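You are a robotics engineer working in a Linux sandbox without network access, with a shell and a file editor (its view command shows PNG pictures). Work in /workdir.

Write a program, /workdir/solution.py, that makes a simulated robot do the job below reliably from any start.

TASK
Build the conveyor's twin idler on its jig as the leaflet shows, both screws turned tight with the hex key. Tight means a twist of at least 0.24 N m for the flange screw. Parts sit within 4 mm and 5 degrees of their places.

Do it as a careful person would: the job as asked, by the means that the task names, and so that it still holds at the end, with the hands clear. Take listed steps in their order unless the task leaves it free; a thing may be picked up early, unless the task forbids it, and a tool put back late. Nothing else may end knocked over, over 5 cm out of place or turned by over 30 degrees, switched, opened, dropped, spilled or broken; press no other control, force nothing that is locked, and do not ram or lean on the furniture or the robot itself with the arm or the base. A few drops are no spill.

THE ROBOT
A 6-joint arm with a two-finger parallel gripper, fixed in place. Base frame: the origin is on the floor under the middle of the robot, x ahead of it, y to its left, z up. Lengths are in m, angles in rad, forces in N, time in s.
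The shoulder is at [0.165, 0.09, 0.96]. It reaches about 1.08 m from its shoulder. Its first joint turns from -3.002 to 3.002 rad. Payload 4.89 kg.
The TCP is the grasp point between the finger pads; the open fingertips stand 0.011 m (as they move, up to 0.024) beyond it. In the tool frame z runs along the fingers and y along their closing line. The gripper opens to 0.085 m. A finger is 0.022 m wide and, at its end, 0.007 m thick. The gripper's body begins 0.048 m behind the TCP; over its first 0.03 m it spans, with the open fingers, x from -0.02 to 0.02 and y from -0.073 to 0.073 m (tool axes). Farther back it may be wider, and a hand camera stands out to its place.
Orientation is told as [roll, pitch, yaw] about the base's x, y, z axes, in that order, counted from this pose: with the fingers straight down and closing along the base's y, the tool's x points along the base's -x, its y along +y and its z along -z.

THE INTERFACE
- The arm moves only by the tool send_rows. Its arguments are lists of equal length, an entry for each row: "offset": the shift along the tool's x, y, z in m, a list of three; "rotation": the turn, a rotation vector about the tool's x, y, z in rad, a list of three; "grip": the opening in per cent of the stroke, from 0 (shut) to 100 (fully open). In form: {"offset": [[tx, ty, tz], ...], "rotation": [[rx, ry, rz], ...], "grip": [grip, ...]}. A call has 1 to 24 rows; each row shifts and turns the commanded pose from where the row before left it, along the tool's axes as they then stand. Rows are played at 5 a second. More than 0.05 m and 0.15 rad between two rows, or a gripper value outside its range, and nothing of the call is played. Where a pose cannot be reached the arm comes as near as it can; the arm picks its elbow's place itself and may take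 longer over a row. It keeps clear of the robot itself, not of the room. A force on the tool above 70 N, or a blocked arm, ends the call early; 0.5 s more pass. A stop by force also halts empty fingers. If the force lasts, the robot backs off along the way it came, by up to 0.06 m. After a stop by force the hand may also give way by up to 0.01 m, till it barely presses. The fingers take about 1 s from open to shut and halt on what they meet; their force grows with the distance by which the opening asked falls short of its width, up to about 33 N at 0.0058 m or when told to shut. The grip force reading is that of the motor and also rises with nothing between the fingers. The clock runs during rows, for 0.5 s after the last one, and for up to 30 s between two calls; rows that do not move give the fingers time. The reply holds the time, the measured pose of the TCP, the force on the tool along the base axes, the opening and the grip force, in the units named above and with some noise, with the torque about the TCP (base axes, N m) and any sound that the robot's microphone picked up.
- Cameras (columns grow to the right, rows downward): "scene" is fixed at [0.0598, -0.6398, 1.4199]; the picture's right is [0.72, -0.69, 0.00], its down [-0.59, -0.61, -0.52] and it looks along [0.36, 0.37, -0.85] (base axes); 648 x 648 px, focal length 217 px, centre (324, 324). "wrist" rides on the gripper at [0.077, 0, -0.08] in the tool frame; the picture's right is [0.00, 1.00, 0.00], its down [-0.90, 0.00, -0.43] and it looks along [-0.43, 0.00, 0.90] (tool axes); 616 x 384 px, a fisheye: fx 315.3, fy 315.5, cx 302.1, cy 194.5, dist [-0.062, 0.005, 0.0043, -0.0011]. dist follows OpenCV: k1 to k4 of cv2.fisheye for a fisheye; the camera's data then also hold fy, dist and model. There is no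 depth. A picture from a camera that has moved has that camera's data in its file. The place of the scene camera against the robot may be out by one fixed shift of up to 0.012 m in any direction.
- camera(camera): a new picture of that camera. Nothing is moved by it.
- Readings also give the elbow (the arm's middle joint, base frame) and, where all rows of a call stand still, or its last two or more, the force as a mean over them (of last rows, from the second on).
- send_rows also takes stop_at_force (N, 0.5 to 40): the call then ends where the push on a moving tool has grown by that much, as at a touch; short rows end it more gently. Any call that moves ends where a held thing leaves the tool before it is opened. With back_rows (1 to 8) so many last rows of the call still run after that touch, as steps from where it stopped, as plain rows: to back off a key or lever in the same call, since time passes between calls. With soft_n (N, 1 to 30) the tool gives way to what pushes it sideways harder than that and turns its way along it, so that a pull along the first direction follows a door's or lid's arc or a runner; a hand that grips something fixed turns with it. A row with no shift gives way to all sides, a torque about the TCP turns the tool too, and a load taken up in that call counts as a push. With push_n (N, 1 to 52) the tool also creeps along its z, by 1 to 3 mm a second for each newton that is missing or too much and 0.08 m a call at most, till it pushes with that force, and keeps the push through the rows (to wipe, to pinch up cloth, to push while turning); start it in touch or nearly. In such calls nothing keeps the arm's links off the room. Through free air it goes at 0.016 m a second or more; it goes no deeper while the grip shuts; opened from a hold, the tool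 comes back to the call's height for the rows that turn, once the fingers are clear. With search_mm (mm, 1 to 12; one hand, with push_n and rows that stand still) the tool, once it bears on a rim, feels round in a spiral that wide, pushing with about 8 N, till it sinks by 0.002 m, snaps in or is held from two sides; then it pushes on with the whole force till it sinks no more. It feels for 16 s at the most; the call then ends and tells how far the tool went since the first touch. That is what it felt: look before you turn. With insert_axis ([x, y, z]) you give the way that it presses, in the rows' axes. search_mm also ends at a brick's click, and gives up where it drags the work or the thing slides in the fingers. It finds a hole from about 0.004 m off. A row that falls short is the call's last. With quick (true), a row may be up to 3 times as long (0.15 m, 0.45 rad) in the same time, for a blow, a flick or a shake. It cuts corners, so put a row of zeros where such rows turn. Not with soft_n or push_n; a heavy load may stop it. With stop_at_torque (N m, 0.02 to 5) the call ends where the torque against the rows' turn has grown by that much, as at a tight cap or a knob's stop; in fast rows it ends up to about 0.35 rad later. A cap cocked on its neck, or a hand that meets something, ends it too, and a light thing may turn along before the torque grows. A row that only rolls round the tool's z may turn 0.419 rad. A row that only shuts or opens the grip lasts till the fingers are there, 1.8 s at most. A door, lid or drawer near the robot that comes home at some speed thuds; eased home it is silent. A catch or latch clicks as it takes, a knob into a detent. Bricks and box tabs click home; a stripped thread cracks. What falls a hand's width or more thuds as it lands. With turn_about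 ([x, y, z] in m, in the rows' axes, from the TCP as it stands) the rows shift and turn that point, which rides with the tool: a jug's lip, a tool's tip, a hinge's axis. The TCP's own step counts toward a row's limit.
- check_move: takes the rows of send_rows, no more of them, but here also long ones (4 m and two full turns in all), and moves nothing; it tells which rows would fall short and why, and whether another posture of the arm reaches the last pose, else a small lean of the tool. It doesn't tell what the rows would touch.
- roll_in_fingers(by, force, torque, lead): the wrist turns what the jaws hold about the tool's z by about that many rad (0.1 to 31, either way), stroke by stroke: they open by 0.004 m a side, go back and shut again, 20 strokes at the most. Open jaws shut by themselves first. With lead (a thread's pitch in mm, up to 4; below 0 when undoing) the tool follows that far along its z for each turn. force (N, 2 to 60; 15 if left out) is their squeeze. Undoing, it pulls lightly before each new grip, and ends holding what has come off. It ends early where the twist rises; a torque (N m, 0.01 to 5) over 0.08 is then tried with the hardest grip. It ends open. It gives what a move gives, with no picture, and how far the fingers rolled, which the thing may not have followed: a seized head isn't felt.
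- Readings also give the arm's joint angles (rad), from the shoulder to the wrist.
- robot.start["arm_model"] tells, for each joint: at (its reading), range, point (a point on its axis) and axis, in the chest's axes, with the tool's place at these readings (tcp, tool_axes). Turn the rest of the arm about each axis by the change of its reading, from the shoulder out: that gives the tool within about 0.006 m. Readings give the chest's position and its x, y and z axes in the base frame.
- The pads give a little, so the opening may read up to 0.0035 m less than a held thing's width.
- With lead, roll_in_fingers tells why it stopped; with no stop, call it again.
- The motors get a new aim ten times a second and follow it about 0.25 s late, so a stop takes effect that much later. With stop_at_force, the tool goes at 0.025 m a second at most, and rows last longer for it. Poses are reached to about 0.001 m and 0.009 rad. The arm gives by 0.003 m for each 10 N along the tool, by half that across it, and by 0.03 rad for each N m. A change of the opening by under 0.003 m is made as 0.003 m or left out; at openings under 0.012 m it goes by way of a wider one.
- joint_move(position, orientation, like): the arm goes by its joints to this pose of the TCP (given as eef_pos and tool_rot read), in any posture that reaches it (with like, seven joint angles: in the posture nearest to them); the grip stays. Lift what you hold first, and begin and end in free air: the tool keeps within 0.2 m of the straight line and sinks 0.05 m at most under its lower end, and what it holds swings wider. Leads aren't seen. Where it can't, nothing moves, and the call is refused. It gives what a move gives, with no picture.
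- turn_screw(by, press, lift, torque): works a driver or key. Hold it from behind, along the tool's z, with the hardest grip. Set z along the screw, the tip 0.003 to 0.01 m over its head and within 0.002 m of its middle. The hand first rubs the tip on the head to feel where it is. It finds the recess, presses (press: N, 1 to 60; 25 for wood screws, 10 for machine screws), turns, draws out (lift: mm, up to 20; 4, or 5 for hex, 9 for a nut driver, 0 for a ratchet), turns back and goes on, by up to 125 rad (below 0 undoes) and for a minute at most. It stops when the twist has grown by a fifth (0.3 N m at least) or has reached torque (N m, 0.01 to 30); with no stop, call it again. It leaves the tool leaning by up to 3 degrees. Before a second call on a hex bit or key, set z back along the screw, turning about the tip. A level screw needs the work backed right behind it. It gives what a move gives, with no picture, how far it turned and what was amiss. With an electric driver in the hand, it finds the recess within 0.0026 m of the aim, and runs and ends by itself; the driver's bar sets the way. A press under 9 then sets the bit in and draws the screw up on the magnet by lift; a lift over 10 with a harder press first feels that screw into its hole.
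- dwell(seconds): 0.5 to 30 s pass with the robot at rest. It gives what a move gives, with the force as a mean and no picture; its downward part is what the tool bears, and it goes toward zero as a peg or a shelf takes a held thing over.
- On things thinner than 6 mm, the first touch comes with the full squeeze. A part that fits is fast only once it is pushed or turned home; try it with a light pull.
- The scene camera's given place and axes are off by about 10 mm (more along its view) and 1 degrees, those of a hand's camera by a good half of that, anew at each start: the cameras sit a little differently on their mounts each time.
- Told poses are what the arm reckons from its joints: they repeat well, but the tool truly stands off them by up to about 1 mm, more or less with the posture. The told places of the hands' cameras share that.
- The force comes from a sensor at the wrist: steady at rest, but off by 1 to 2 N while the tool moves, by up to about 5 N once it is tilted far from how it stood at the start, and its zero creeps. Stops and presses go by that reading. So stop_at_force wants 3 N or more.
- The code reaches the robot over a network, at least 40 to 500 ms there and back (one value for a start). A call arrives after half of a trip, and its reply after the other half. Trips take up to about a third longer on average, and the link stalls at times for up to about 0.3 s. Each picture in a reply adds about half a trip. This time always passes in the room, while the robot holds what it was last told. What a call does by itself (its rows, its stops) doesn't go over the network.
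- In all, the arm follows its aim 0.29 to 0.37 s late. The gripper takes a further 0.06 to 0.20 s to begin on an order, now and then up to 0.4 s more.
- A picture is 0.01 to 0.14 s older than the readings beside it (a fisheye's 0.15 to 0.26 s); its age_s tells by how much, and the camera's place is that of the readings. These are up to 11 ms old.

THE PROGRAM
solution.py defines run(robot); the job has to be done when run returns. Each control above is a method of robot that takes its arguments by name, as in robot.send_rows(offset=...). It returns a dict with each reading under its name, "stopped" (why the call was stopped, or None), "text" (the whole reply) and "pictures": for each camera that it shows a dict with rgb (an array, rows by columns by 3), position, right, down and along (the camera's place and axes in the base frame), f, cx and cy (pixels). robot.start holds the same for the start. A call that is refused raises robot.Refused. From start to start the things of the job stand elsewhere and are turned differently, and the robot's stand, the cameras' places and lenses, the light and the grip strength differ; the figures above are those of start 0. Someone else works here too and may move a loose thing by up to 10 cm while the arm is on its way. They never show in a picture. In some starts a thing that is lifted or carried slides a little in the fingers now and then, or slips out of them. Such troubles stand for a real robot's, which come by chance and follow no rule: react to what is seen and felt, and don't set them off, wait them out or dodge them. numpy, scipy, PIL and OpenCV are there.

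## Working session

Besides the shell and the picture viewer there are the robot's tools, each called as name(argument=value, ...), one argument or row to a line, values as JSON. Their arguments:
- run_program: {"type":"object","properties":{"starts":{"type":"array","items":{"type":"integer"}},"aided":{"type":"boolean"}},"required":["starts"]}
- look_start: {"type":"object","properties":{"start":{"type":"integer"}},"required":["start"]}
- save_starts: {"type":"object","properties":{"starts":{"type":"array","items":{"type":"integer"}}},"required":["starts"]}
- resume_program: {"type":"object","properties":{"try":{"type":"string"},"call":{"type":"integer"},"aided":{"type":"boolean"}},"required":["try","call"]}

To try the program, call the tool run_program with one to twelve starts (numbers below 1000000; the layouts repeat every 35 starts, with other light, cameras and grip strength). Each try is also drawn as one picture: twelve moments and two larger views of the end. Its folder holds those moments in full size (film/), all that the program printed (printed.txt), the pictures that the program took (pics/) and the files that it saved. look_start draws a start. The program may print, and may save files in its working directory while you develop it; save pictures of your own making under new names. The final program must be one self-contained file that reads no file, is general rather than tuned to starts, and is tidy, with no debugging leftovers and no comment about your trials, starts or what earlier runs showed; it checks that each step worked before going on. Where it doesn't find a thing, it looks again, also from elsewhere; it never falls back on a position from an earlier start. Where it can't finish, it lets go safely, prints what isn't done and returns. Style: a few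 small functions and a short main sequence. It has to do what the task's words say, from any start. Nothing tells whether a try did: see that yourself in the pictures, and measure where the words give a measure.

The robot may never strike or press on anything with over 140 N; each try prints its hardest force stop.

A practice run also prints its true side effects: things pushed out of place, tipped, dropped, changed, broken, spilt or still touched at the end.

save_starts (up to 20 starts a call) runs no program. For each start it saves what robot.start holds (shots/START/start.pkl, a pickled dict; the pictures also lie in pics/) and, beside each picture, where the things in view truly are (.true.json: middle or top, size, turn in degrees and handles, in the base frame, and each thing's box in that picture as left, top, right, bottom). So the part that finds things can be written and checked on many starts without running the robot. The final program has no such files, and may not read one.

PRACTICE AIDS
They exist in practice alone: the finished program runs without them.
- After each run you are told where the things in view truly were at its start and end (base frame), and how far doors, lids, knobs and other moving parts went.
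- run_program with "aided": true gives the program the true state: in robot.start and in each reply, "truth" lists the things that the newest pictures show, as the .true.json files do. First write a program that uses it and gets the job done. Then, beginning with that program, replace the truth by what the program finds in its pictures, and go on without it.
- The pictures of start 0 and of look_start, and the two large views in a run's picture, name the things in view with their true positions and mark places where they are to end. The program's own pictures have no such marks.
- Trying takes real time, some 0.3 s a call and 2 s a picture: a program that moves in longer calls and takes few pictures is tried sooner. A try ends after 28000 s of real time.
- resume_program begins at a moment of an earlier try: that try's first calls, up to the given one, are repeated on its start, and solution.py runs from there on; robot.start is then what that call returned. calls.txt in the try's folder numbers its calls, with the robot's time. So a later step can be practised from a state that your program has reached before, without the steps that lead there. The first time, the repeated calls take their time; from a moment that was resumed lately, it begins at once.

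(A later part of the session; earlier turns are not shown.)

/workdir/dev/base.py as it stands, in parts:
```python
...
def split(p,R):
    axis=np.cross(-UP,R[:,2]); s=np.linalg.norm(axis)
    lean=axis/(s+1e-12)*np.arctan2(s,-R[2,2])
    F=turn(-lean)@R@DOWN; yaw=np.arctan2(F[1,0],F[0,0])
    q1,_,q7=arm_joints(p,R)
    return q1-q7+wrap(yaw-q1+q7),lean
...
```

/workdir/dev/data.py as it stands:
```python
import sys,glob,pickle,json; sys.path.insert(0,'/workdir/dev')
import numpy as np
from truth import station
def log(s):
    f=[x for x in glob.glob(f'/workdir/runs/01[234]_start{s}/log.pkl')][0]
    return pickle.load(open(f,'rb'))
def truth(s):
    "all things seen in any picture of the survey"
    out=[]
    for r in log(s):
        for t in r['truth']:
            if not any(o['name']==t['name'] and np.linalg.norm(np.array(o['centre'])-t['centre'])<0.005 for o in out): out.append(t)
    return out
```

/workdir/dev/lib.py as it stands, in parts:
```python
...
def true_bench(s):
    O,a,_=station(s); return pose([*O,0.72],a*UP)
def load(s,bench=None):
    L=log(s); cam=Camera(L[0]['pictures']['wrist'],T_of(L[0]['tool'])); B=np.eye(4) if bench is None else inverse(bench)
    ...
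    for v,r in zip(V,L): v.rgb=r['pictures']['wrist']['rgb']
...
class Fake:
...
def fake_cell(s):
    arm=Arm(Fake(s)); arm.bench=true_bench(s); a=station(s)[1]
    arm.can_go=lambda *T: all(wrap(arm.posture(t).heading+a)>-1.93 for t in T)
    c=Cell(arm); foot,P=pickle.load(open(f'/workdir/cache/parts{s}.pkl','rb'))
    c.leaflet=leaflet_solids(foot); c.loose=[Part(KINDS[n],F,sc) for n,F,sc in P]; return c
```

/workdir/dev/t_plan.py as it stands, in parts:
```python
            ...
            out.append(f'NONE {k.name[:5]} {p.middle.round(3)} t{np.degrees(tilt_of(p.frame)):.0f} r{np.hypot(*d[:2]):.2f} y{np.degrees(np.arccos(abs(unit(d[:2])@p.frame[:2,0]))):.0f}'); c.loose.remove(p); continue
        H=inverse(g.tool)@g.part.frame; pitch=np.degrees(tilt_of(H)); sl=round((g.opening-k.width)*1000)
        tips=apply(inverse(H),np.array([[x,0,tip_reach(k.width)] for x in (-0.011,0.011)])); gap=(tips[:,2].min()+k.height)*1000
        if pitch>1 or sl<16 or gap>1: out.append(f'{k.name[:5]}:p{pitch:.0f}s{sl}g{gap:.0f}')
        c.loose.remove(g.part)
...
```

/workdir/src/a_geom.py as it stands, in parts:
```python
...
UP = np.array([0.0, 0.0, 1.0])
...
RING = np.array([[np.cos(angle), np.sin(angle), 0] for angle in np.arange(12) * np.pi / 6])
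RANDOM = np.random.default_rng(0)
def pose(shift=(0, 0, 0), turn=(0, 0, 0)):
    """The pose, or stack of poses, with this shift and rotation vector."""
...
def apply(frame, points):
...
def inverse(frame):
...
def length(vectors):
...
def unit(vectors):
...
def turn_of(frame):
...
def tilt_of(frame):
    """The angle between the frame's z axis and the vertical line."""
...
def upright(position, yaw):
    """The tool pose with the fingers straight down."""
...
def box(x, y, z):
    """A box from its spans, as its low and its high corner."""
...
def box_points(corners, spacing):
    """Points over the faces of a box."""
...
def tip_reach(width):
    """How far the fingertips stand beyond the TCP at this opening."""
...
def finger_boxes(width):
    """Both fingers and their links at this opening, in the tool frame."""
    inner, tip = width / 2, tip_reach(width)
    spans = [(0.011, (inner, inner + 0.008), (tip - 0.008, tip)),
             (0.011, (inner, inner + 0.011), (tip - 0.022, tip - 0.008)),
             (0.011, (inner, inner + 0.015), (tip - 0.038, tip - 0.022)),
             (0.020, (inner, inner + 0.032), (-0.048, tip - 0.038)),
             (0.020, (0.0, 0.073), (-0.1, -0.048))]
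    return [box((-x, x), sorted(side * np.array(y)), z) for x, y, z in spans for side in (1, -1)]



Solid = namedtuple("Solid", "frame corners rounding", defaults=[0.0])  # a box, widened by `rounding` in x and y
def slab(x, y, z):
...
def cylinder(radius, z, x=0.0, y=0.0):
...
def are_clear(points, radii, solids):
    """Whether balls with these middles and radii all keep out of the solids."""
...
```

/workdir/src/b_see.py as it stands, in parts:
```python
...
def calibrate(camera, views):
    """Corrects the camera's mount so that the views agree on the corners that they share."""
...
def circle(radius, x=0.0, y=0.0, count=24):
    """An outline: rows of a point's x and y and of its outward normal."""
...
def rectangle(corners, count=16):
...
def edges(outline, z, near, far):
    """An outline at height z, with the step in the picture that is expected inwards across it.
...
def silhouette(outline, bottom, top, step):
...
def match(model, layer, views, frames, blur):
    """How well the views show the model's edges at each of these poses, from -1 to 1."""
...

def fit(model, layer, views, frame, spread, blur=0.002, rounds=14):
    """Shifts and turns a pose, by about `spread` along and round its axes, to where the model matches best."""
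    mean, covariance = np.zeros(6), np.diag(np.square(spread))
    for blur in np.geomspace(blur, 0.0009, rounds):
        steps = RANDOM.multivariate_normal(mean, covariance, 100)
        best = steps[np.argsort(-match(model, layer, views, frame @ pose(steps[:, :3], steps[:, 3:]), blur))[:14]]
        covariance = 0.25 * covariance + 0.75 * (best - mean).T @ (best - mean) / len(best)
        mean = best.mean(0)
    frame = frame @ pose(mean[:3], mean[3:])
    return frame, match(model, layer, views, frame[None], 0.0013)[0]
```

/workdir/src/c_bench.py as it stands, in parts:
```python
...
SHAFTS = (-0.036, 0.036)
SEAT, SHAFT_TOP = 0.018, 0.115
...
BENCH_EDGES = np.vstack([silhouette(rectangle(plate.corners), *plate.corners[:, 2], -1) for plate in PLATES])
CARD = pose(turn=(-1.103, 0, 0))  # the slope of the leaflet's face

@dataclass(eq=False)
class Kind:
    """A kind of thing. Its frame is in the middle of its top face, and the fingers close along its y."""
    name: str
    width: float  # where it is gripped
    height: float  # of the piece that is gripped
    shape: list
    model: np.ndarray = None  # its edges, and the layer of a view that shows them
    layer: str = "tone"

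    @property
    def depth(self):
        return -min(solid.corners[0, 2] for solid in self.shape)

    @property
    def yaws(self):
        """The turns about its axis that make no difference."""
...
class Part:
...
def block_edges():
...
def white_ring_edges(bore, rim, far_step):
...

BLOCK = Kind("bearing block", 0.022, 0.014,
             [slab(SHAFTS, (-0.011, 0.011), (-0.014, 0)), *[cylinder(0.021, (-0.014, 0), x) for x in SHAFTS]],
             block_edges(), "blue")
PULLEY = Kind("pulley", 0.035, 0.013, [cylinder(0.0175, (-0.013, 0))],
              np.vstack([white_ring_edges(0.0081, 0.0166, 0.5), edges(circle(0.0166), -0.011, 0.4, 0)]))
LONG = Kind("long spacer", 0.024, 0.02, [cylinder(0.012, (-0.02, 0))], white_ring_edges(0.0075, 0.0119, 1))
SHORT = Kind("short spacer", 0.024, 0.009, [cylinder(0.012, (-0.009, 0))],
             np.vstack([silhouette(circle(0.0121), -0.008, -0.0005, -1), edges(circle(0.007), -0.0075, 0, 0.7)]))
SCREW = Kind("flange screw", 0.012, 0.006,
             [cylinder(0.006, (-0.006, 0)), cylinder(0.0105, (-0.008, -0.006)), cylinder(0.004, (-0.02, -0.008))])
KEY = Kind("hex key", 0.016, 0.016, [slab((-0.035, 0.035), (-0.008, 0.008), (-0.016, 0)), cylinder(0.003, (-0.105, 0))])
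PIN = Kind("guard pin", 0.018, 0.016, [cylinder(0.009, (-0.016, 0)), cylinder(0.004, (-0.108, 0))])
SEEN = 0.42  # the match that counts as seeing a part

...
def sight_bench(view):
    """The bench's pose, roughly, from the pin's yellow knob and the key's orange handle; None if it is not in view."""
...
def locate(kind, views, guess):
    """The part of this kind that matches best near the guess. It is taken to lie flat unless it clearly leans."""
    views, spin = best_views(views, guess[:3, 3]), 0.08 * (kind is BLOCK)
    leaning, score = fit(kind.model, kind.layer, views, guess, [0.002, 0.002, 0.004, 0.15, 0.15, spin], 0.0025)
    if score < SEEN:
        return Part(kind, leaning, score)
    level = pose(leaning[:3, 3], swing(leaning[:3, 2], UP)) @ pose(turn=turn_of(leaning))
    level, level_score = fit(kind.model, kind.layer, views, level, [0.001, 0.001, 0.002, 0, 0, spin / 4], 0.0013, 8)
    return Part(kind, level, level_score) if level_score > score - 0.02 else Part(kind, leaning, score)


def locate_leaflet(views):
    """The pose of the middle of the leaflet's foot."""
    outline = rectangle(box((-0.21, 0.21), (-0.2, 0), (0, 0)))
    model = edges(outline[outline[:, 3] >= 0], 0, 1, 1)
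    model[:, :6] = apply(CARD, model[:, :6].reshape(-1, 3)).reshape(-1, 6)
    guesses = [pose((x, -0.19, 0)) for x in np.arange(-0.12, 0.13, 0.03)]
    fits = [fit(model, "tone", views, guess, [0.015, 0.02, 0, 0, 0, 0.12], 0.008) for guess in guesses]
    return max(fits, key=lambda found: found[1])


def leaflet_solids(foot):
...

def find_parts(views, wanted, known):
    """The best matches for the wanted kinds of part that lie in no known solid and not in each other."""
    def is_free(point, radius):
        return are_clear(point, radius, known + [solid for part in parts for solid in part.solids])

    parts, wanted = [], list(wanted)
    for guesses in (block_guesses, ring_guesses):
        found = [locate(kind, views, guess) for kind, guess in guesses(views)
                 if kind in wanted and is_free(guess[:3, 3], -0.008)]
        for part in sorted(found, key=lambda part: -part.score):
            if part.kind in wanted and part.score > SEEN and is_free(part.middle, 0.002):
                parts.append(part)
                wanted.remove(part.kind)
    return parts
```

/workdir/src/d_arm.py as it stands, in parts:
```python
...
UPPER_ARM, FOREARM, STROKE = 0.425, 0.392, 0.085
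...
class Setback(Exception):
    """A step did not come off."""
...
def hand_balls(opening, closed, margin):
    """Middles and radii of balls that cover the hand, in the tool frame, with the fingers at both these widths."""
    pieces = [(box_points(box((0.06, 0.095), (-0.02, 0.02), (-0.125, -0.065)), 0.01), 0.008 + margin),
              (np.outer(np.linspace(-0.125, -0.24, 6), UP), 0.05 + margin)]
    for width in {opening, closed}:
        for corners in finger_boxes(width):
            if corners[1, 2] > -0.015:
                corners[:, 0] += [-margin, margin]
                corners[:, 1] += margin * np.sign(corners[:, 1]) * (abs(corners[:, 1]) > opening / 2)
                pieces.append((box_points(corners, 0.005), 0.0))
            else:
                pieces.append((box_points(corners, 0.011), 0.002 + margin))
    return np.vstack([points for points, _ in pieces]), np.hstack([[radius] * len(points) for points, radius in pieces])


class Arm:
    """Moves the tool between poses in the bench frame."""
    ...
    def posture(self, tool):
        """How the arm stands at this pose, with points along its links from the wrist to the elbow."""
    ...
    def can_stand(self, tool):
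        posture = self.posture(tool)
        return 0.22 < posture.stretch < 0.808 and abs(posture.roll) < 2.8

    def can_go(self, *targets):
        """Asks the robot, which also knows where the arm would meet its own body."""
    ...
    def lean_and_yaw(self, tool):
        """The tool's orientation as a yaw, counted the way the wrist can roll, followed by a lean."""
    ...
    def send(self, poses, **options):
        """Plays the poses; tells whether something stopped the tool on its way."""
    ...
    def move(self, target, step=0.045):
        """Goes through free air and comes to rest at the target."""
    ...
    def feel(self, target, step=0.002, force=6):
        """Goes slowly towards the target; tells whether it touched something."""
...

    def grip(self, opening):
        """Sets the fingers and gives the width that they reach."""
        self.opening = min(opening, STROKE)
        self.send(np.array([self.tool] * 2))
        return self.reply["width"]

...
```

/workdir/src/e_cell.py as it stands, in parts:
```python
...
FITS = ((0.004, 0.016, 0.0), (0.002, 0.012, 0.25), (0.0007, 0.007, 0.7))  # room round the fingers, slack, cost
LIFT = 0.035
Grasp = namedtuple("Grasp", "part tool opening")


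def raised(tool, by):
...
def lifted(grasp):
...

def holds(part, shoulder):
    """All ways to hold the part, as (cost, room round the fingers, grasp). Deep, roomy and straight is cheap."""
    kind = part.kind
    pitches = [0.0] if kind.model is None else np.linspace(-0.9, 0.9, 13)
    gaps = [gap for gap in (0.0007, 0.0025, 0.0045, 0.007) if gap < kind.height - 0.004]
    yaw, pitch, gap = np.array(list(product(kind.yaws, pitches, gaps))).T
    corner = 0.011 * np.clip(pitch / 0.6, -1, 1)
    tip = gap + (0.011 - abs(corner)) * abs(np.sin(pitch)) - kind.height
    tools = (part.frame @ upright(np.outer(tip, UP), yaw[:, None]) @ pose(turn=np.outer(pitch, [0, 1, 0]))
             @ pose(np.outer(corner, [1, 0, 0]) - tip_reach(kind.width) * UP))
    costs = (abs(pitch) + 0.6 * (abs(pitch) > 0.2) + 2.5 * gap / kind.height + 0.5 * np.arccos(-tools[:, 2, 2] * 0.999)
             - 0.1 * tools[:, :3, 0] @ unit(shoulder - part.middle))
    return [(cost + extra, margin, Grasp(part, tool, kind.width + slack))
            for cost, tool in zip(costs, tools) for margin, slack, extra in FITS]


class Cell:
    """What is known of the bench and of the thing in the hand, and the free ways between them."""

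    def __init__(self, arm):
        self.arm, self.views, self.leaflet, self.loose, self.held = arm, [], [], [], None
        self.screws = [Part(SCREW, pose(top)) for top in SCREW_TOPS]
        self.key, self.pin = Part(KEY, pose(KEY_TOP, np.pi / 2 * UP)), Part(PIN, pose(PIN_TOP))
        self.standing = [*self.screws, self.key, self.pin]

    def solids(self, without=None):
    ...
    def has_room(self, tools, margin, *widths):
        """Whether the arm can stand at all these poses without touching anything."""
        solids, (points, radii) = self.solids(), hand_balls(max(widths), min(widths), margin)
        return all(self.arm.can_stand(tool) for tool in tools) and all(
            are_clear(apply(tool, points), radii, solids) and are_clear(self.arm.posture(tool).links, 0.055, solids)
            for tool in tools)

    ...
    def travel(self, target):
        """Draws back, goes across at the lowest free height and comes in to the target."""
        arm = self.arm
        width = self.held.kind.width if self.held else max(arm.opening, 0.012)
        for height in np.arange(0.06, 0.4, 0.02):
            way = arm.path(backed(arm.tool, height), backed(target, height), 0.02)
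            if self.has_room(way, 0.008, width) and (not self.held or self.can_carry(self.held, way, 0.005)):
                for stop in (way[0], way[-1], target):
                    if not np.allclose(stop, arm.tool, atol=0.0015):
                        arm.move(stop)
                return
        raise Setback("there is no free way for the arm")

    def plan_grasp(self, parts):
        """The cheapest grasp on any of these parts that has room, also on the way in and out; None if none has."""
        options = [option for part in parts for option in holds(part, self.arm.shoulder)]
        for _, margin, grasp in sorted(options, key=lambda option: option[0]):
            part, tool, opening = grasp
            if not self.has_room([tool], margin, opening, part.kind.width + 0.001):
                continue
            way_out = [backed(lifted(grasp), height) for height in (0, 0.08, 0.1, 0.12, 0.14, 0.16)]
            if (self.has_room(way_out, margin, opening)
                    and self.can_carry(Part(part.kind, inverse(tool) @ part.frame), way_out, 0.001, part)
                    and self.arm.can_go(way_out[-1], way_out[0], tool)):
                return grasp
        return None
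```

View /workdir/pics/look.png

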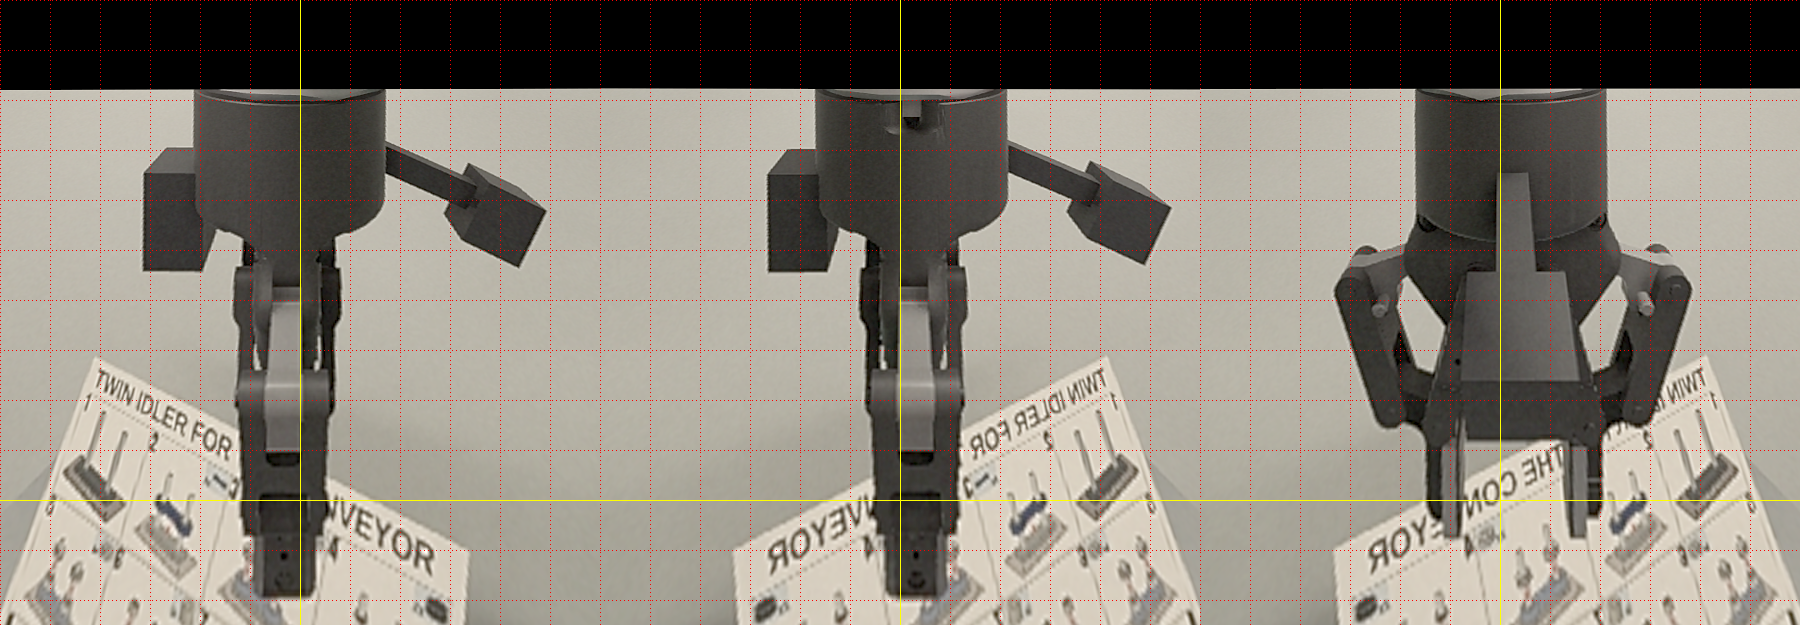

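```bash
cd /workdir
python - <<'E'
s=open('src/a_geom.py').read()
s=s.replace('''             (0.020, (inner, inner + 0.032), (-0.048, tip - 0.038)),
''','''             (0.019, (inner, inner + 0.032), (-0.03, tip - 0.038)),
             (0.019, (inner, inner / 2 + 0.053), (-0.048, -0.03)),
''')
open('src/a_geom.py','w').write(s)

s=open('src/b_see.py').read()
a=s.index('def fit(')
s=s[:a]+'''def fit(model, layer, views, frame, spread, blur=0.002, axes=None):
    """The pose near `frame` at which the model matches best, and that match.

    `spread` tells how far to search along and round the axes of the frame, or of the pose `axes`.
    """
    axes = frame if axes is None else axes
    rest, mean, covariance = inverse(axes) @ frame, np.zeros(6), np.diag(np.square(spread))
    for blur in np.geomspace(blur, 0.0009, 14):
        steps = RANDOM.multivariate_normal(mean, covariance, 100)
        scores = match(model, layer, views, axes @ pose(steps[:, :3], steps[:, 3:]) @ rest, blur)
        best = steps[np.argsort(-scores)[:14]]
        covariance = 0.25 * covariance + 0.75 * (best - mean).T @ (best - mean) / len(best)
        mean = best.mean(0)
    frame = axes @ pose(mean[:3], mean[3:]) @ rest
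    return frame, match(model, layer, views, frame[None], 0.0013)[0]
'''
open('src/b_see.py','w').write(s)

s=open('src/c_bench.py').read()
a=s.index('@dataclass(eq=False)\nclass Kind'); b=s.index('@dataclass(eq=False)\nclass Part')
s=s[:a]+'''@dataclass(eq=False)
class Kind:
    """A kind of thing, with its frame in the middle of its top face. It is best held by the first of its solids."""
    name: str
    shape: list
    model: np.ndarray = None  # its edges, and the layer of a view that shows them
    layer: str = "tone"

    def __post_init__(self):
        self.height = -self.shape[0].corners[0, 2]
        self.depth = -min(solid.corners[0, 2] for solid in self.shape)
        self.points = np.vstack([box_points(solid.corners, 0.01) + solid.rounding * way
                                 for solid in self.shape for way in (RING if solid.rounding else RING[:1])])


'''+s[b:]
a=s.index('BLOCK = Kind'); b=s.index('SEEN =')
s=s[:a]+'''BLOCK = Kind("bearing block",
             [slab(SHAFTS, (-0.011, 0.011), (-0.014, 0)), *[cylinder(0.021, (-0.014, 0), x) for x in SHAFTS]],
             block_edges(), "blue")
PULLEY = Kind("pulley", [cylinder(0.0175, (-0.013, 0))],
              np.vstack([white_ring_edges(0.0081, 0.0166, 0.5), edges(circle(0.0166), -0.011, 0.4, 0)]))
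LONG = Kind("long spacer", [cylinder(0.012, (-0.02, 0))], white_ring_edges(0.0075, 0.0119, 1))
SHORT = Kind("short spacer", [cylinder(0.012, (-0.009, 0))],
             np.vstack([silhouette(circle(0.0121), -0.008, -0.0005, -1), edges(circle(0.007), -0.0075, 0, 0.7)]))
SCREW = Kind("flange screw",
             [cylinder(0.006, (-0.006, 0)), cylinder(0.0105, (-0.008, -0.006)), cylinder(0.004, (-0.02, -0.008))])
KEY = Kind("hex key", [slab((-0.035, 0.035), (-0.008, 0.008), (-0.016, 0)), cylinder(0.003, (-0.105, -0.016))])
PIN = Kind("guard pin", [cylinder(0.009, (-0.016, 0)), cylinder(0.004, (-0.108, -0.016))])
'''+s[b:]
s=s.replace("spin / 4], 0.0013, 8)","spin / 4], 0.0013)")
a=s.index('def locate_leaflet'); b=s.index('def find_parts')
s=s[:a]+'''def find_leaflet(views):
    """The leaflet as a list of solids: its face and all that is behind it."""
    outline = rectangle(box((-0.21, 0.21), (-0.2, 0), (0, 0)))
    model = edges(outline[outline[:, 3] >= 0], 0, 1, 1)
    feet = [pose((x, -0.19, 0)) for x in np.arange(-0.12, 0.13, 0.03)]
    fits = [fit(model, "tone", views, foot @ CARD, [0.015, 0.02, 0, 0, 0, 0.12], 0.008, foot) for foot in feet]
    face, score = max(fits, key=lambda found: found[1])
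    return [Solid(face, box((-0.214, 0.214), (-0.305, 0.03), (-0.14, 0.008)))] if score > SEEN else []


'''+s[b:]
open('src/c_bench.py','w').write(s)

s=open('src/d_arm.py').read()
a=s.index('    pieces = [(box_points(box((0.06'); b=s.index('    for width in {opening')
s=s[:a]+'''    pieces = [(box_points(box((0.05, 0.087), (-0.016, 0.016), (-0.115, -0.091)), 0.008), 0.005 + margin),
              (box_points(box((-0.05, -0.035), (-0.016, 0.016), (-0.115, -0.088)), 0.008), 0.005 + margin),
              (np.outer(np.linspace(-0.115, -0.24, 9), UP), 0.041 + margin)]
'''+s[b:]
s=s.replace("return 0.22 < posture.stretch < 0.808 and abs(posture.roll) < 2.8","return 0.22 < posture.stretch < 0.81 and abs(posture.roll) < 2.98")
s=s.replace("if corners[1, 2] > -0.015:","if corners[1, 0] < 0.015:")
open('src/d_arm.py','w').write(s)

s=open('src/e_cell.py').read()
a=s.index('def holds'); b=s.index('class Cell')
s=s[:a]+'''def width_of(solid):
    return np.ptp(solid.corners[:, 1]) + 2 * solid.rounding


def yaws_of(solid):
    """The turns about its axis that leave the solid as it is."""
    return np.linspace(0, 2 * np.pi, 48 if solid.rounding else 2, endpoint=False)


def holds(part, solid, shoulder):
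    """All ways to hold the part by this solid, as (cost, room, grasp). Deep, roomy and straight holds are cheap."""
    height, width, centre = part.kind.height, width_of(solid), solid.corners.mean(0)
    pitches = [0.0] if part.kind.model is None else np.linspace(-0.9, 0.9, 19)
    gaps = [gap for gap in (0.0007, 0.0025, 0.0045, 0.007) if gap < height - 0.004]
    yaw, pitch, gap = np.array(list(product(yaws_of(solid), pitches, gaps))).T
    corner = 0.011 * np.clip(pitch / 0.6, -1, 1)
    tip = centre + np.outer(gap + (0.011 - abs(corner)) * abs(np.sin(pitch)) - height / 2, UP)
    tools = (part.frame @ upright(tip, yaw[:, None]) @ pose(turn=np.outer(pitch, [0, 1, 0]))
             @ pose(np.outer(corner, [1, 0, 0]) - tip_reach(width) * UP))
    costs = (abs(pitch) + 0.6 * (abs(pitch) > SQUARE) + 1.2 * (centre[0] != 0) + 2.5 * gap / height
             + 0.5 * length(tools[:, :2, 2]) - 0.1 * tools[:, :3, 0] @ unit(shoulder - part.middle))
    return [(cost + extra, room, Grasp(part, tool, width, width + slack))
            for cost, tool in zip(costs, tools) for room, slack, extra in FITS]


'''+s[b:]
s=s.replace('LIFT = 0.035\nGrasp = namedtuple("Grasp", "part tool opening")','LIFT = 0.035\nSQUARE = 0.15  # a part that is held more askew than this is set down and taken again\nGrasp = namedtuple("Grasp", "part tool width opening")')
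s=s.replace('''        return all(self.arm.can_stand(tool) for tool in tools) and all(
            are_clear(apply(tool, points), radii, solids) and are_clear(self.arm.posture(tool).links, 0.055, solids)
            for tool in tools)''','''        return all(self.arm.can_stand(tool) and are_clear(apply(tool, points), radii, solids)
                   and are_clear(self.arm.posture(tool).links, 0.044 + 2 * margin, solids) for tool in tools)''')
s=s.replace("width = self.held.kind.width if self.held else max(arm.opening, 0.012)","width = round(max(arm.opening, arm.reply[\"width\"]), 3)")
s=s.replace("options = [option for part in parts for option in holds(part, self.arm.shoulder)]","""options = [option for part in parts for solid in part.kind.shape if solid.corners[1, 2] == 0
                   for option in holds(part, solid, self.arm.shoulder)]""")
s=s.replace("part, tool, opening = grasp","part, tool, width, opening = grasp").replace("part.kind.width + 0.001","width + 0.001")
open('src/e_cell.py','w').write(s)
E
cd dev; python - <<'E'
s=open('lib.py').read()
s=s.replace("c.leaflet=leaflet_solids(foot)","c.leaflet=[Solid(foot@CARD, box((-0.214, 0.214), (-0.305, 0.03), (-0.14, 0.008)))]")
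open('lib.py','w').write(s)
s=open('t_plan.py').read()
s=s.replace("g.opening-k.width","g.opening-g.width").replace("tip_reach(k.width)","tip_reach(g.width)").replace("if pitch>1 or sl<16 or gap>1: out.append(f'{k.name[:5]}:p","if pitch>10 or sl<12 or gap>3 or g.width>0.04: out.append(f'{k.name[:3]}{\"-LOBE\"*int(g.width>0.04)}:p")
open('t_plan.py','w').write(s)
E
export OMP_NUM_THREADS=1 OPENBLAS_NUM_THREADS=1; (python t_plan.py 0 > /tmp/a & python t_plan.py 1 >/tmp/b; wait); cat /tmp/a /tmp/b | sort -n
```

```text
0 2s pul:p11s16g1 pul:p11s16g1
1 1s pul:p11s16g1 bea-LOBE:p0s16g1
2 2s ZONE-pulle lon:p40s12g1 pul:p23s16g3
3 1s sho:p23s12g1 bea-LOBE:p0s16g1
4 1s sho:p6s7g1 pul:p23s16g3
5 1s lon:p17s16g1
6 1s sho:p34s16g2 pul:p17s16g1
7 2s ZONE-pulle ZONE-pulle sho:p23s12g2
8 1s lon:p11s16g1 pul:p23s16g1
9 2s lon:p23s16g1 pul:p29s16g3
10 3s ZONE-beari sho:p0s16g5 pul:p46s12g1
11 2s ZONE-pulle sho:p6s16g5 lon:p17s16g3 pul:p23s16g1 pul:p23s16g3
12 2s sho:p11s16g1 lon:p29s16g1 lon:p34s16g2 pul:p11s16g1 pul:p11s16g2
13 2s lon:p6s16g4 pul:p34s12g3
14 2s lon:p23s16g3 bea:p0s7g1
15 3s bea:p0s16g4 pul:p23s16g1 lon:p11s16g1 pul:p29s16g3 pul:p40s16g3 bea-LOBE:p0s16g1
16 1s pul:p23s16g2
17 3s sho:p17s16g1 pul:p11s16g1 pul:p34s12g1
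18 1s 
19 1s bea-LOBE:p0s16g1
20 1s sho:p17s16g1 bea-LOBE:p0s16g1
21 2s lon:p11s16g1 pul:p29s16g3
22 1s sho:p11s16g1 sho:p29s16g1 lon:p34s16g1 pul:p17s16g1
23 1s 
24 2s sho:p34s16g3 lon:p6s16g5 lon:p11s16g3
25 2s pul:p0s7g1 pul:p11s16g1 pul:p17s12g1
26 1s sho:p23s12g1 pul:p11s16g1
27 2s pul:p11s16g1 pul:p17s16g1
28 1s 
29 2s pul:p34s7g1
30 1s 
31 2s sho:p29s16g1 pul:p23s12g1
32 1s lon:p29s16g1 pul:p11s16g1
33 2s lon:p11s16g1
34 2s sho:p17s16g1 lon:p11s16g3 pul:p23s16g3
```

```bash
cd /workdir; df -h . | tail -1; python - <<'E'
s=open('src/e_cell.py').read()
s+='''
    def tools_for(self, goal, yaws):
        """The tool poses that put the held thing at the goal, turned by any of these yaws; the least turn first."""
        tools = goal @ pose(turn=np.outer(yaws, UP)) @ inverse(self.held.frame)
        now = self.arm.lean_and_yaw(self.arm.tool)
        return sorted(tools, key=lambda tool: length(self.arm.lean_and_yaw(tool) - now))

    def can_let_go(self, tool, rises):
        width = round(self.arm.reply["width"], 3)
        return self.has_room([raised(tool, rise) for rise in rises], 0.004, width + SLACK, width)

    def plan_placing(self, goal, yaws):
        """The tool pose that takes the held thing nearest to its goal, and how far above the goal that is."""
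        for short, tool in product(np.arange(0, 0.06, 0.003), self.tools_for(goal, yaws)):
            if self.can_let_go(tool, short + np.array([0, 0.02, 0.04])):
                return raised(tool, short), short
        raise Setback(f"there is no room for the hand to place the {self.held.kind.name}")

    def plan_parking(self):
        """A tool pose that sets the held part down on the bare bench, where it is easy to take again."""
        kind, others = self.held.kind, self.solids()[1:]
        spots = [(x, y, kind.height) for x in np.arange(-0.3, 0.31, 0.02) for y in np.arange(-0.15, 0.16, 0.02)]
        for spot in sorted(spots, key=lambda spot: np.hypot(spot[0], spot[1] - 0.13)):
            if not are_clear(np.array(spot) * (1 - UP), 0.03, others):
                continue
            for tool in self.tools_for(pose(spot), np.arange(12) * np.pi / 6):
                points = apply(tool @ self.held.frame, kind.points)
                if (points[:, 1].max() < 0.19 and are_clear(points, 0.015, others)
                        and self.can_let_go(tool, (0.004, LIFT)) and self.arm.can_go(raised(tool, LIFT), tool)):
                    return tool
        raise Setback(f"there is no room to set the {kind.name} down")
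'''
s=s.replace("LIFT = 0.035\n","LIFT, SLACK = 0.035, 0.009\n")
open('src/e_cell.py','w').write(s)
s=open('src/d_arm.py').read()
s=s.replace('''    def grip(self, opening):''','''    def search(self):
        """Presses the held thing down and feels round for the hole that it is to enter."""
        self.send(np.array([self.tool] * 3), push_n=10, search_mm=5, insert_axis=(-self.tool[2, :3]).tolist())

    def roll(self, angle, step=0.41, **options):
        """Turns the tool about its own axis; tells whether something stopped it."""
        angles = np.linspace(0, angle, int(abs(angle) / step) + 2)
        return self.send(pose(turn=np.outer(angles, UP)), **options)

    def grip(self, opening):''')
open('src/d_arm.py','w').write(s)
E
cat > src/f_job.py <<'E'


# ------------------------------------------------------------------------------------- looking round

def find_bench(arm):
    """Looks down from ever farther round the robot till the bench shows."""
    x, y, _ = arm.tool[:3, 3] - arm.shoulder
    for radius, azimuth in product((0.5, 0.6), np.arctan2(y, x) + np.array([0, 0.45, -0.45, 0.9, -0.9, 1.35, -1.35])):
        tool = upright(arm.shoulder + [radius * np.cos(azimuth), radius * np.sin(azimuth), 0.16], azimuth)
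        if arm.can_go(tool):
            arm.move(tool)
            bench = sight_bench(arm.look())
            if bench is not None:
                arm.bench = bench
                return
    raise Setback("the jig is nowhere to be seen")


def view_of(cell, target, spin, least_lean):
    """A view of the target from 0.22 m, leaning no more than the arm's reach asks; None if there is none."""
    arm = cell.arm
    out = unit((target - arm.shoulder) * (1 - UP))
    for aside, lean in product((0, 0.3, 0.6), np.arange(least_lean, 0.9, 0.07)):
        tool = (pose(target, lean * np.cross(out, UP) - aside * out)
                @ upright((0, 0, 0.22), np.arctan2(out[1], out[0]) + spin))
        if cell.has_room([tool], 0.008, STROKE) and arm.can_go(tool):
            cell.travel(tool)
            return arm.look()
    return None


def survey(cell):
    """Takes views of the whole bench, each turned against the one before."""
    cell.arm.opening = STROKE
    rows = ((0.12, -0.25, 1), (-0.02, 0, -1), (-0.16, 0.3, 1))
    stops = [(np.array([x, y, 0]), lean) for y, lean, way in rows for x in np.linspace(-0.35, 0.29, 5)[::way]]
    views = [view_of(cell, target, 0.7 * (-1) ** k, lean) for k, (target, lean) in enumerate(stops)]
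    cell.views = [view for view in views if view]


def settle_bench(arm, views):
    """Calibrates the camera on these views and fits the bench frame to them."""
    for reach in (0.008, 0.002):
        calibrated = calibrate(arm.camera, views)
        fits = [fit(BENCH_EDGES, "tone", views, np.eye(4), reach * np.array([1, 1, 1, 0, 0, 2]), reach) for _ in range(3)]
        change, score = max(fits, key=lambda found: found[1])
        arm.bench = arm.bench @ change
        for view in views:
            view.tool = inverse(change) @ view.tool
    if not calibrated or score < 0.25:
        raise Setback("the views of the bench do not agree")


def take_stock(cell):
    """Finds the leaflet, and the parts that are not on the jig yet."""
    wanted = [kind for kind, _ in stack()]
    for part in cell.standing:
        if part.kind in wanted:
            wanted.remove(part.kind)
    cell.leaflet, cell.loose = find_leaflet(cell.views) or cell.leaflet, []
    cell.loose = find_parts(cell.views, wanted, cell.solids())


# ------------------------------------------------------------------------------------------ handling

def look_again(cell, part):
    """Corrects where the part lies by a close look, and gives the correction."""
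    kind, level = part.kind, pose(part.frame[:3, 3])
    spread = [0.003, 0.003, 0, 0, 0, 0.04 * (kind is BLOCK)]
    frame, score = fit(kind.model, kind.layer, [cell.arm.look()], part.frame, spread, 0.003, level)
    if score < CLOSE:
        raise Setback(f"the {kind.name} is not where it was")
    change, part.frame = frame @ inverse(part.frame), frame
    return change


def look_in_hand(cell):
    """Corrects how the part sits between the fingers by a look."""
    arm, held = cell.arm, cell.held
    view, spread = arm.look(), [0.002, 0.0005, 0.002, 0, 0.07, 0]
    frame, score = fit(held.kind.model, held.kind.layer, [view], view.tool @ held.frame, spread, 0.002,
                       view.tool @ pose(held.middle))
    if score < CLOSE:
        raise Setback(f"the {held.kind.name} sits badly in the fingers")
    held.frame = inverse(view.tool) @ frame
    held.frame[1, 3] = 0


def reach_for(cell, parts):
    """Brings the open fingers over the part that is easiest to take, and gives the grasp."""
    for _ in range(3):
        grasp = cell.plan_grasp(parts)
        if grasp is None:
            break
        cell.arm.opening = grasp.opening
        cell.travel(lifted(grasp))
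        if grasp.part.kind.model is None:
            return grasp
        tool = look_again(cell, grasp.part) @ grasp.tool
        if length((tool - grasp.tool)[:3, 3]) < 0.0025:
            return grasp._replace(tool=tool)
    raise Setback("no part to take was found in a place where the hand has room")


def check_hold(cell):
    if cell.arm.reply["width"] < 0.006:
        name, cell.held = cell.held.kind.name, None
        raise Setback(f"the {name} has slipped out of the fingers")


def pick(cell, parts):
    """Takes one of these parts and lifts it."""
    arm, grasp = cell.arm, reach_for(cell, parts)
    part = grasp.part
    arm.feel(grasp.tool, 0.004)
    if length((arm.tool - grasp.tool)[:3, 3]) > 0.004 or abs(arm.grip(0) - grasp.width + 0.001) > 0.004:
        arm.grip(grasp.opening)
        arm.move(lifted(grasp), 0.01)
        raise Setback(f"the fingers did not get hold of the {part.kind.name}")
    cell.held = Part(part.kind, inverse(grasp.tool) @ part.frame)
    cell.held.frame[[0, 2], 3] = (inverse(arm.tool) @ part.frame)[[0, 2], 3]
    (cell.loose if part in cell.loose else cell.standing).remove(part)
    arm.move(lifted(grasp), 0.01)
    check_hold(cell)


def let_go(cell, frame, among):
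    """Opens the fingers, notes where the thing is now, and draws the hand up."""
    arm = cell.arm
    arm.grip(arm.reply["width"] + SLACK)
    part, cell.held = Part(cell.held.kind, frame), None
    among.append(part)
    arm.move(raised(arm.tool, max(LIFT, 0.0)), 0.015)
    return part


def park(cell):
    """Sets the held part down on the bare bench."""
    arm, tool = cell.arm, cell.plan_parking()
    cell.travel(raised(tool, LIFT))
    check_hold(cell)
    arm.feel(raised(tool, 0.01), 0.005) or arm.feel(raised(tool, -0.008), 0.002, 4)
    return let_go(cell, tool @ cell.held.frame, cell.loose)


def insert(cell, goal, mouth, yaws=None):
    """Lowers the held thing, from over the height `mouth`, till it is at its goal or the hand can go no deeper."""
    arm, kind = cell.arm, cell.held.kind
    yaws = yaws_of(kind.shape[0]) if yaws is None else yaws
    rise = mouth + 0.008 + kind.depth - goal[2, 3]
    for look in (kind.model is not None, False):
        tool, short = cell.plan_placing(goal, yaws)
        cell.travel(raised(tool, rise - short))
        check_hold(cell)
        if look:
            look_in_hand(cell)
    deepest = tool[2, 3] - (0.008 if short < 0.005 else 0.004)
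    for _ in range(4):
        arm.feel(raised(arm.tool, deepest - arm.tool[2, 3]))
        check_hold(cell)
        if arm.tool[2, 3] < tool[2, 3] + 0.003:
            return
        arm.search()
    raise Setback(f"the {kind.name} does not go into its place")


# ------------------------------------------------------------------------------------------- the job

def stack():
    """What the leaflet puts on the jig's shafts, in its order, each with its place."""
    height = SEAT
    for kind in (BLOCK, PULLEY, SHORT, PULLEY, LONG, PULLEY, BLOCK):
        height += kind.height
        for x in (0,) if kind is BLOCK else SHAFTS:
            yield kind, pose((x, 0, height))


def clear_jig(cell):
    """Moves loose parts out of the way of the stack."""
    zone = Solid(np.eye(4), box(SHAFTS, (0, 0), (SEAT - 0.002, 1)), 0.025)
    while in_way := [part for part in cell.loose if not are_clear(apply(part.frame, part.kind.points), 0, [zone])]:
        pick(cell, in_way)
        park(cell)


def is_square(held):
    return tilt_of(held.frame) < SQUARE and abs(held.frame[0, 3]) + abs(held.frame[1, 3]) < 0.015


def stack_part(cell, kind, goal):
    clear_jig(cell)
    pick(cell, [part for part in cell.loose if part.kind is kind])
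    if not is_square(cell.held):
        pick(cell, [park(cell)])
    insert(cell, goal, SHAFT_TOP)
    let_go(cell, goal, cell.standing)


def start_screw(cell, screw, x):
    """Sets the screw into the shaft and starts its thread with the fingers."""
    arm, goal = cell.arm, pose((x, 0, SHAFT_TOP + 0.015))
    pick(cell, [screw])
    insert(cell, goal, SHAFT_TOP)
    arm.reply = arm.robot.roll_in_fingers(by=8, force=15, torque=0.05, lead=1.25)
    let_go(cell, goal, cell.standing)


def twist(arm):
    """The torque with which the work resists the tool's turn, read at rest."""
    arm.reply = arm.robot.dwell(seconds=0.5)
    return arm.reply["torque"][2]


def tighten(cell, x):
    """Runs the screw down with the key, stroke by stroke, and then pulls it tight."""
    arm = cell.arm
    over = pose((x, 0, SHAFT_TOP + 0.02 + KEY.depth)) @ inverse(cell.held.frame)
    over = over @ pose(turn=(-2.9 - arm.posture(over).roll) * UP)
    cell.travel(over)
    idle = twist(arm)
    for _ in range(12):
        arm.feel(raised(over, -0.022), 0.002, 4)
        if arm.roll(5.236, push_n=6, stop_at_torque=0.12):
            break
        arm.move(raised(arm.tool, 0.009))
        arm.roll(-5.236)
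        arm.move(raised(over, arm.tool[2, 3] - over[2, 3]))
    arm.roll(-0.15)
    while abs(twist(arm) - idle) < 0.45 and arm.posture(arm.tool).roll < 3.0:
        arm.roll(0.04)
    arm.roll(-0.1)
    arm.move(raised(arm.tool, 0.02), 0.005)


def persist(cell, step, *arguments):
    """Does a step; after a setback it looks the bench over and tries again."""
    for _ in range(4):
        try:
            return step(cell, *arguments)
        except Setback as setback:
            print(f"Setback: {setback}")
            if cell.held:
                cell.arm.move(raised(cell.arm.tool, max(0, 0.16 - cell.arm.tool[2, 3])), 0.01)
                park(cell)
            survey(cell)
            take_stock(cell)
    raise Setback("too many setbacks")


def build(cell):
    find_bench(cell.arm)
    survey(cell)
    settle_bench(cell.arm, cell.views)
    take_stock(cell)
    for kind, goal in stack():
        persist(cell, stack_part, kind, goal)
    for screw, x in zip(cell.screws, SHAFTS):
        start_screw(cell, screw, x)
    pick(cell, [cell.key])
    for x in SHAFTS:
        tighten(cell, x)
    insert(cell, cell.key.frame, 0.036, [0])
    let_go(cell, cell.key.frame, cell.standing)
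    pick(cell, [cell.pin])
    goal = pose((0, 0, SHAFT_TOP - 0.001 + PIN.height))
    insert(cell, goal, SHAFT_TOP)
    let_go(cell, goal, cell.standing)
    cell.arm.move(raised(cell.arm.tool, 0.08))


def run(robot):
    cell = Cell(Arm(robot))
    try:
        build(cell)
    except Setback as setback:
        print(f"Not finished: {setback}")
E
sed -i 's/^SEEN = 0.42 .*/SEEN, CLOSE = 0.42, 0.25  # the matches that count as seeing a part, in the survey and in one close look/' src/c_bench.py
cd dev; cat > t_settle.py <<'E'
from lib import *
for s in range(int(sys.argv[1]),35,2):
    cam,V=load(s); B=[b for b in map(sight_bench,V[:2]) if b is not None]
    if not B: continue
    arm=Arm(Fake(s)); arm.camera=cam; arm.bench=B[0]; V=V[2:]
    for v in V: v.tool=inverse(B[0])@v.tool
    t=time.time(); settle_bench(arm,V); D=inverse(true_bench(s))@arm.bench; m,_=pickle.load(open(f'/workdir/cache/cal{s}.pkl','rb'))
    print(s,(D[:3,3]*1000).round(1),round(turn_of(D)[2]*1000),f'{length((m-cam.mount)[:3,3])*1000:.1f} {time.time()-t:.0f}s',end=' | ')
E
export OMP_NUM_THREADS=1 OPENBLAS_NUM_THREADS=1; (python t_settle.py 0 > /tmp/a & python t_settle.py 1 >/tmp/b; wait); cat /tmp/a /tmp/b
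```

```text
/dev/vda        252G  2.4G   79G   3% /
0 [0.2 0.  0.2] 0 0.1 10s | 2 [0.1 0.2 0.6] 0 0.2 10s | 4 [0.7 1.3 0.8] 1 0.1 10s | 6 [-0.5 -0.4  0.2] -1 0.2 10s | 8 [ 0.4 -1.4  0.3] 0 0.2 10s | 10 [-0.4 -0.4  0.6] 0 0.2 9s | 14 [0.2 0.3 0.2] 1 0.1 9s | 16 [-0.5  0.   1. ] -1 0.2 9s | 18 [0.1 0.8 0.3] 0 0.1 9s | 20 [-0.1  0.2  0.7] -1 0.0 10s | 22 [-0.   0.1  1.5] 0 0.1 10s | 24 [ 0.  -0.7 -0.2] 0 0.1 9s | 26 [-0.1  0.1  0.1] 0 0.1 10s | 28 [0.  0.1 0.2] 1 0.1 11s | 30 [ 0.7 -0.2  0. ] 1 0.1 11s | 32 [0.2 0.2 0.6] 0 0.1 12s | 34 [ 0.2  0.2 -0.1] 1 0.1 11s | 1 [-1.1  0.5  0.4] -2 0.1 10s | 3 [-0.1  0.   1. ] 0 0.2 10s | 5 [0.2 0.5 0.5] 0 0.1 10s | 7 [ 0.6 -0.4 -0.5] 0 0.2 10s | 9 [ 0.6 -0.1 -0.2] 0 0.1 10s | 11 [-0.1 -0.5  0. ] 1 0.2 10s | 13 [-0.3  0.5 -0.5] 0 0.1 9s | 15 [-0.   0.3  1. ] 0 0.1 10s | 17 [0.1 0.3 1.2] 0 0.1 9s | 19 [ 0.4  0.2 -0.3] 0 0.1 9s | 21 [ 1.  -0.4 -0.3] 2 0.1 9s | 23 [-0.2  0.2  0.2] 0 0.2 9s | 25 [-0.1 -0.1  0.4] 0 0.0 10s | 27 [0.2 0.  0.7] 0 0.2 11s | 29 [-0.3 -0.1  0.3] 0 0.2 12s | 31 [0.3 0.3 0.4] 0 0.1 11s | 33 [-0.3  0.2  1. ] 0 0.3 12s | 
```

```bash
cd /workdir; cat > dev/tail.py <<'E'


# ---- development logging (not part of the final program)
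import pickle as _pickle, traceback as _tb
_LOG = []; _EV = open("events.txt", "w"); _S = {"cell": None, "pics": 0, "depth": 0, "truth": None}
def _ev(*a):
    c = _S["cell"]; print(f"{c.arm.reply['clock'] if c else 0:7.1f} #{len([1 for x in _LOG if x[0]=='call'])}", " " * _S["depth"], *a, file=_EV, flush=True)
class _Robot:
    def __init__(s, r): s._r = r; s.start = r.start
    def __getattr__(s, n):
        f = getattr(s._r, n)
        def g(**k):
            r = f(**k)
            if n == "camera": _S["pics"] += 1; _S["truth"] = r.get("truth")
            keep = {q: r.get(q) for q in ("clock", "eef_pos", "tool_rot", "wrist_force", "mean force", "torque", "width", "stopped", "sound")}
            if n not in ("send_rows", "camera", "dwell"): keep["text"] = r["text"]
            _LOG.append(("call", n, {q: v for q, v in k.items() if q not in ("offset", "rotation", "grip")}, keep))
            if r.get("sound"): _ev("SOUND", r["sound"])
            if n in ("roll_in_fingers", "turn_screw") or "search_mm" in k: _ev(n, r["text"].split("\n")[-1][:200] if n == "send_rows" else [l for l in r["text"].split("\n") if not l.startswith(("chest", "elbow", "joint", "clock", "eef", "tool", "wrist", "mean", "torque", "grip"))])
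            return r
        return g
def _mm(v): return np.round(1000 * np.asarray(v), 1)
def _state():
    a = _S["cell"].arm
    return f"tcp{_mm(a.tool[:3, 3])} F{a.reply['wrist_force']} w{1000 * a.reply['width']:.1f}"
def _wrap(name, before=None, after=None):
    f = globals()[name]
    def g(*a, **k):
        _ev(name, before(*a, **k) if before else ""); _S["depth"] += 1
        try: r = f(*a, **k)
        except Exception as e:
            _ev("!!", repr(e), _state()); raise
        finally: _S["depth"] -= 1
        if after: _ev(" ->", after(r, *a))
        return r
    globals()[name] = g
_fit = fit
def fit(model, layer, views, frame, spread, blur=0.002, axes=None):
    r = _fit(model, layer, views, frame, spread, blur, axes)
    c = _S["cell"]
    if len(views) == 1 and model is not BENCH_EDGES and axes is not None:
        kind = [k.name for k in globals().values() if isinstance(k, Kind) and k.model is model]
        _LOG.append(("fit", dict(kind=kind[0] if kind else "", held=bool(c.held), pic=_S["pics"], tool=views[0].tool, width=c.arm.reply["width"], guess=frame, frame=r[0], score=r[1], truth=_S["truth"], bench=c.arm.bench, mount=c.arm.camera.mount)))
        d = inverse(views[0].tool) @ r[0]; g = inverse(views[0].tool) @ frame
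        _ev(f"fit pic{_S['pics']} score {r[1]:.2f} shift{_mm((d - g)[:3, 3])} tilt {np.degrees(tilt_of(g)):.0f}>{np.degrees(tilt_of(d)):.0f}")
    return r
def _g(r, *a):
    H = inverse(r.tool) @ r.part.frame
    return f"{r.part.kind.name} at {_mm(r.part.middle)} tilt {np.degrees(tilt_of(r.part.frame)):.0f} pitch {np.degrees(tilt_of(H)):.0f} slack {1000 * (r.opening - r.width):.0f} w {1000 * r.width:.0f}"
_wrap("reach_for", None, _g); _wrap("pick", None, lambda *a: _state()); _wrap("park"); _wrap("survey"); _wrap("tighten", None, lambda *a: _state())
_wrap("insert", lambda c, goal, *a: f"{c.held.kind.name} {_mm(goal[:3, 3])}", lambda r, c, goal, *a: f"off {_mm((c.arm.tool @ c.held.frame - goal)[:3, 3])} " + _state())
_wrap("take_stock", None, lambda r, c: " ".join(f"{p.kind.name[:3]}{_mm(p.middle).round().astype(int)}{p.score:.2f}" for p in c.loose))
_search, _roll, _twist = Arm.search, Arm.roll, twist
def _s(s): _ev("SEARCH from", _state()); _search(s); _ev("  to", _state())
def _r(s, angle, *a, **k):
    r = _roll(s, angle, *a, **k)
    if k: _ev("stroke", r, f"roll {s.posture(s.tool).roll:.2f}", s.reply["torque"], _state())
    return r
def twist(arm):
    r = _twist(arm); _ev("twist", r); return r
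Arm.search, Arm.roll = _s, _r
_Cell = Cell
def Cell(arm):
    _S["cell"] = _Cell(arm); return _S["cell"]
_run = run
def run(robot):
    r = _Robot(robot)
    try: _run(r)
    except Exception: _ev(_tb.format_exc()); raise
    finally:
        _ev("END"); _LOG.append(("end", _S["cell"].arm.bench, _S["cell"].arm.camera.mount, robot.camera(camera="scene").get("truth"), robot.camera(camera="wrist").get("truth")))
        _pickle.dump(_LOG, open("log.pkl", "wb"))
E
cat > dev/mk.sh <<'E'
#!/bin/bash
cd /workdir; cat src/*.py > solution.py; [ "$1" = dev ] && cat dev/tail.py >> solution.py; python -m pyflakes solution.py 2>/dev/null | head; python -c "import ast;ast.parse(open('solution.py').read())"; wc -l solution.py
E
chmod +x dev/mk.sh; dev/mk.sh dev
```

```text
1105 solution.py
```

run_program(
  starts=[18],
  aided=true,
)

```text
start 18: the program ran to its end; ended at 306 s after 231 calls; force stops 0; side effects: none; picture: runs/018_start18/film.png
truly, at the start (base frame, m): bearing block middle [0.329, -0.414, 0.727], turned -89.0 degrees; belt pulley middle [0.582, -0.393, 0.726], turned -121.0 degrees; belt pulley middle [0.65, -0.7, 0.726], turned -106.0 degrees; short spacer middle [0.344, -0.615, 0.724], turned -57.0 degrees; short spacer middle [0.382, -0.497, 0.73], turned 87.0 degrees; belt pulley middle [0.238, -0.66, 0.726], turned -121.0 degrees; belt pulley middle [0.497, -0.512, 0.732], turned -133.0 degrees; long spacer middle [0.532, -0.674, 0.73], turned 95.0 degrees; long spacer middle [0.417, -0.698, 0.73], turned 23.0 degrees; belt pulley middle [0.642, -0.495, 0.726], turned -34.0 degrees; belt pulley middle [0.245, -0.517, 0.731], turned 94.0 degrees; bearing block middle [-0.028, -0.629, 0.727], turned 15.0 degrees;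 guard pin middle [0.44, -0.403, 0.774], turned -180.0 degrees; flange screw middle [0.185, -0.418, 0.754], turned -180.0 degrees; flange screw middle [0.145, -0.418, 0.754], turned -180.0 degrees; t-handle hex key middle [0.095, -0.418, 0.776], turned -90.0 degrees
truly, at the end (base frame, m): bearing block middle [0.379, -0.4, 0.727], turned -86.0 degrees; belt pulley middle [0.582, -0.393, 0.726], turned -121.0 degrees; belt pulley middle [0.65, -0.7, 0.726], turned -106.0 degrees; short spacer middle [0.316, -0.574, 0.73], turned 19.0 degrees; short spacer middle [0.382, -0.497, 0.73], turned 87.0 degrees; belt pulley middle [0.238, -0.66, 0.726], turned -121.0 degrees; belt pulley middle [0.361, -0.538, 0.758], turned -126.0 degrees; long spacer middle [0.532, -0.674, 0.73], turned 95.0 degrees; long spacer middle [0.417, -0.698, 0.73], turned 23.0 degrees; belt pulley middle [0.289, -0.538, 0.758], turned -20.0 degrees; belt pulley middle [0.245, -0.517, 0.731], turned 94.0 degrees; bearing block middle [0.325, -0.538, 0.745], turned 0.0 degrees; guard pin middle [0.44, -0.403, 0.774], turned -180.0 degrees; flange screw middle [0.185, -0.418, 0.754], turned -180.0 degrees; flange screw middle [0.145, -0.418, 0.754], turned -180.0 degrees; t-handle hex key middle [0.095, -0.418, 0.776], turned -90.0 degrees
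Setback: the bearing block is not where it was
Setback: the arm was stopped: stopped in row 4: the held thing left the tool; the commanded pose is now the measured one
Not finished: the short spacer has slipped out of the fingers
```

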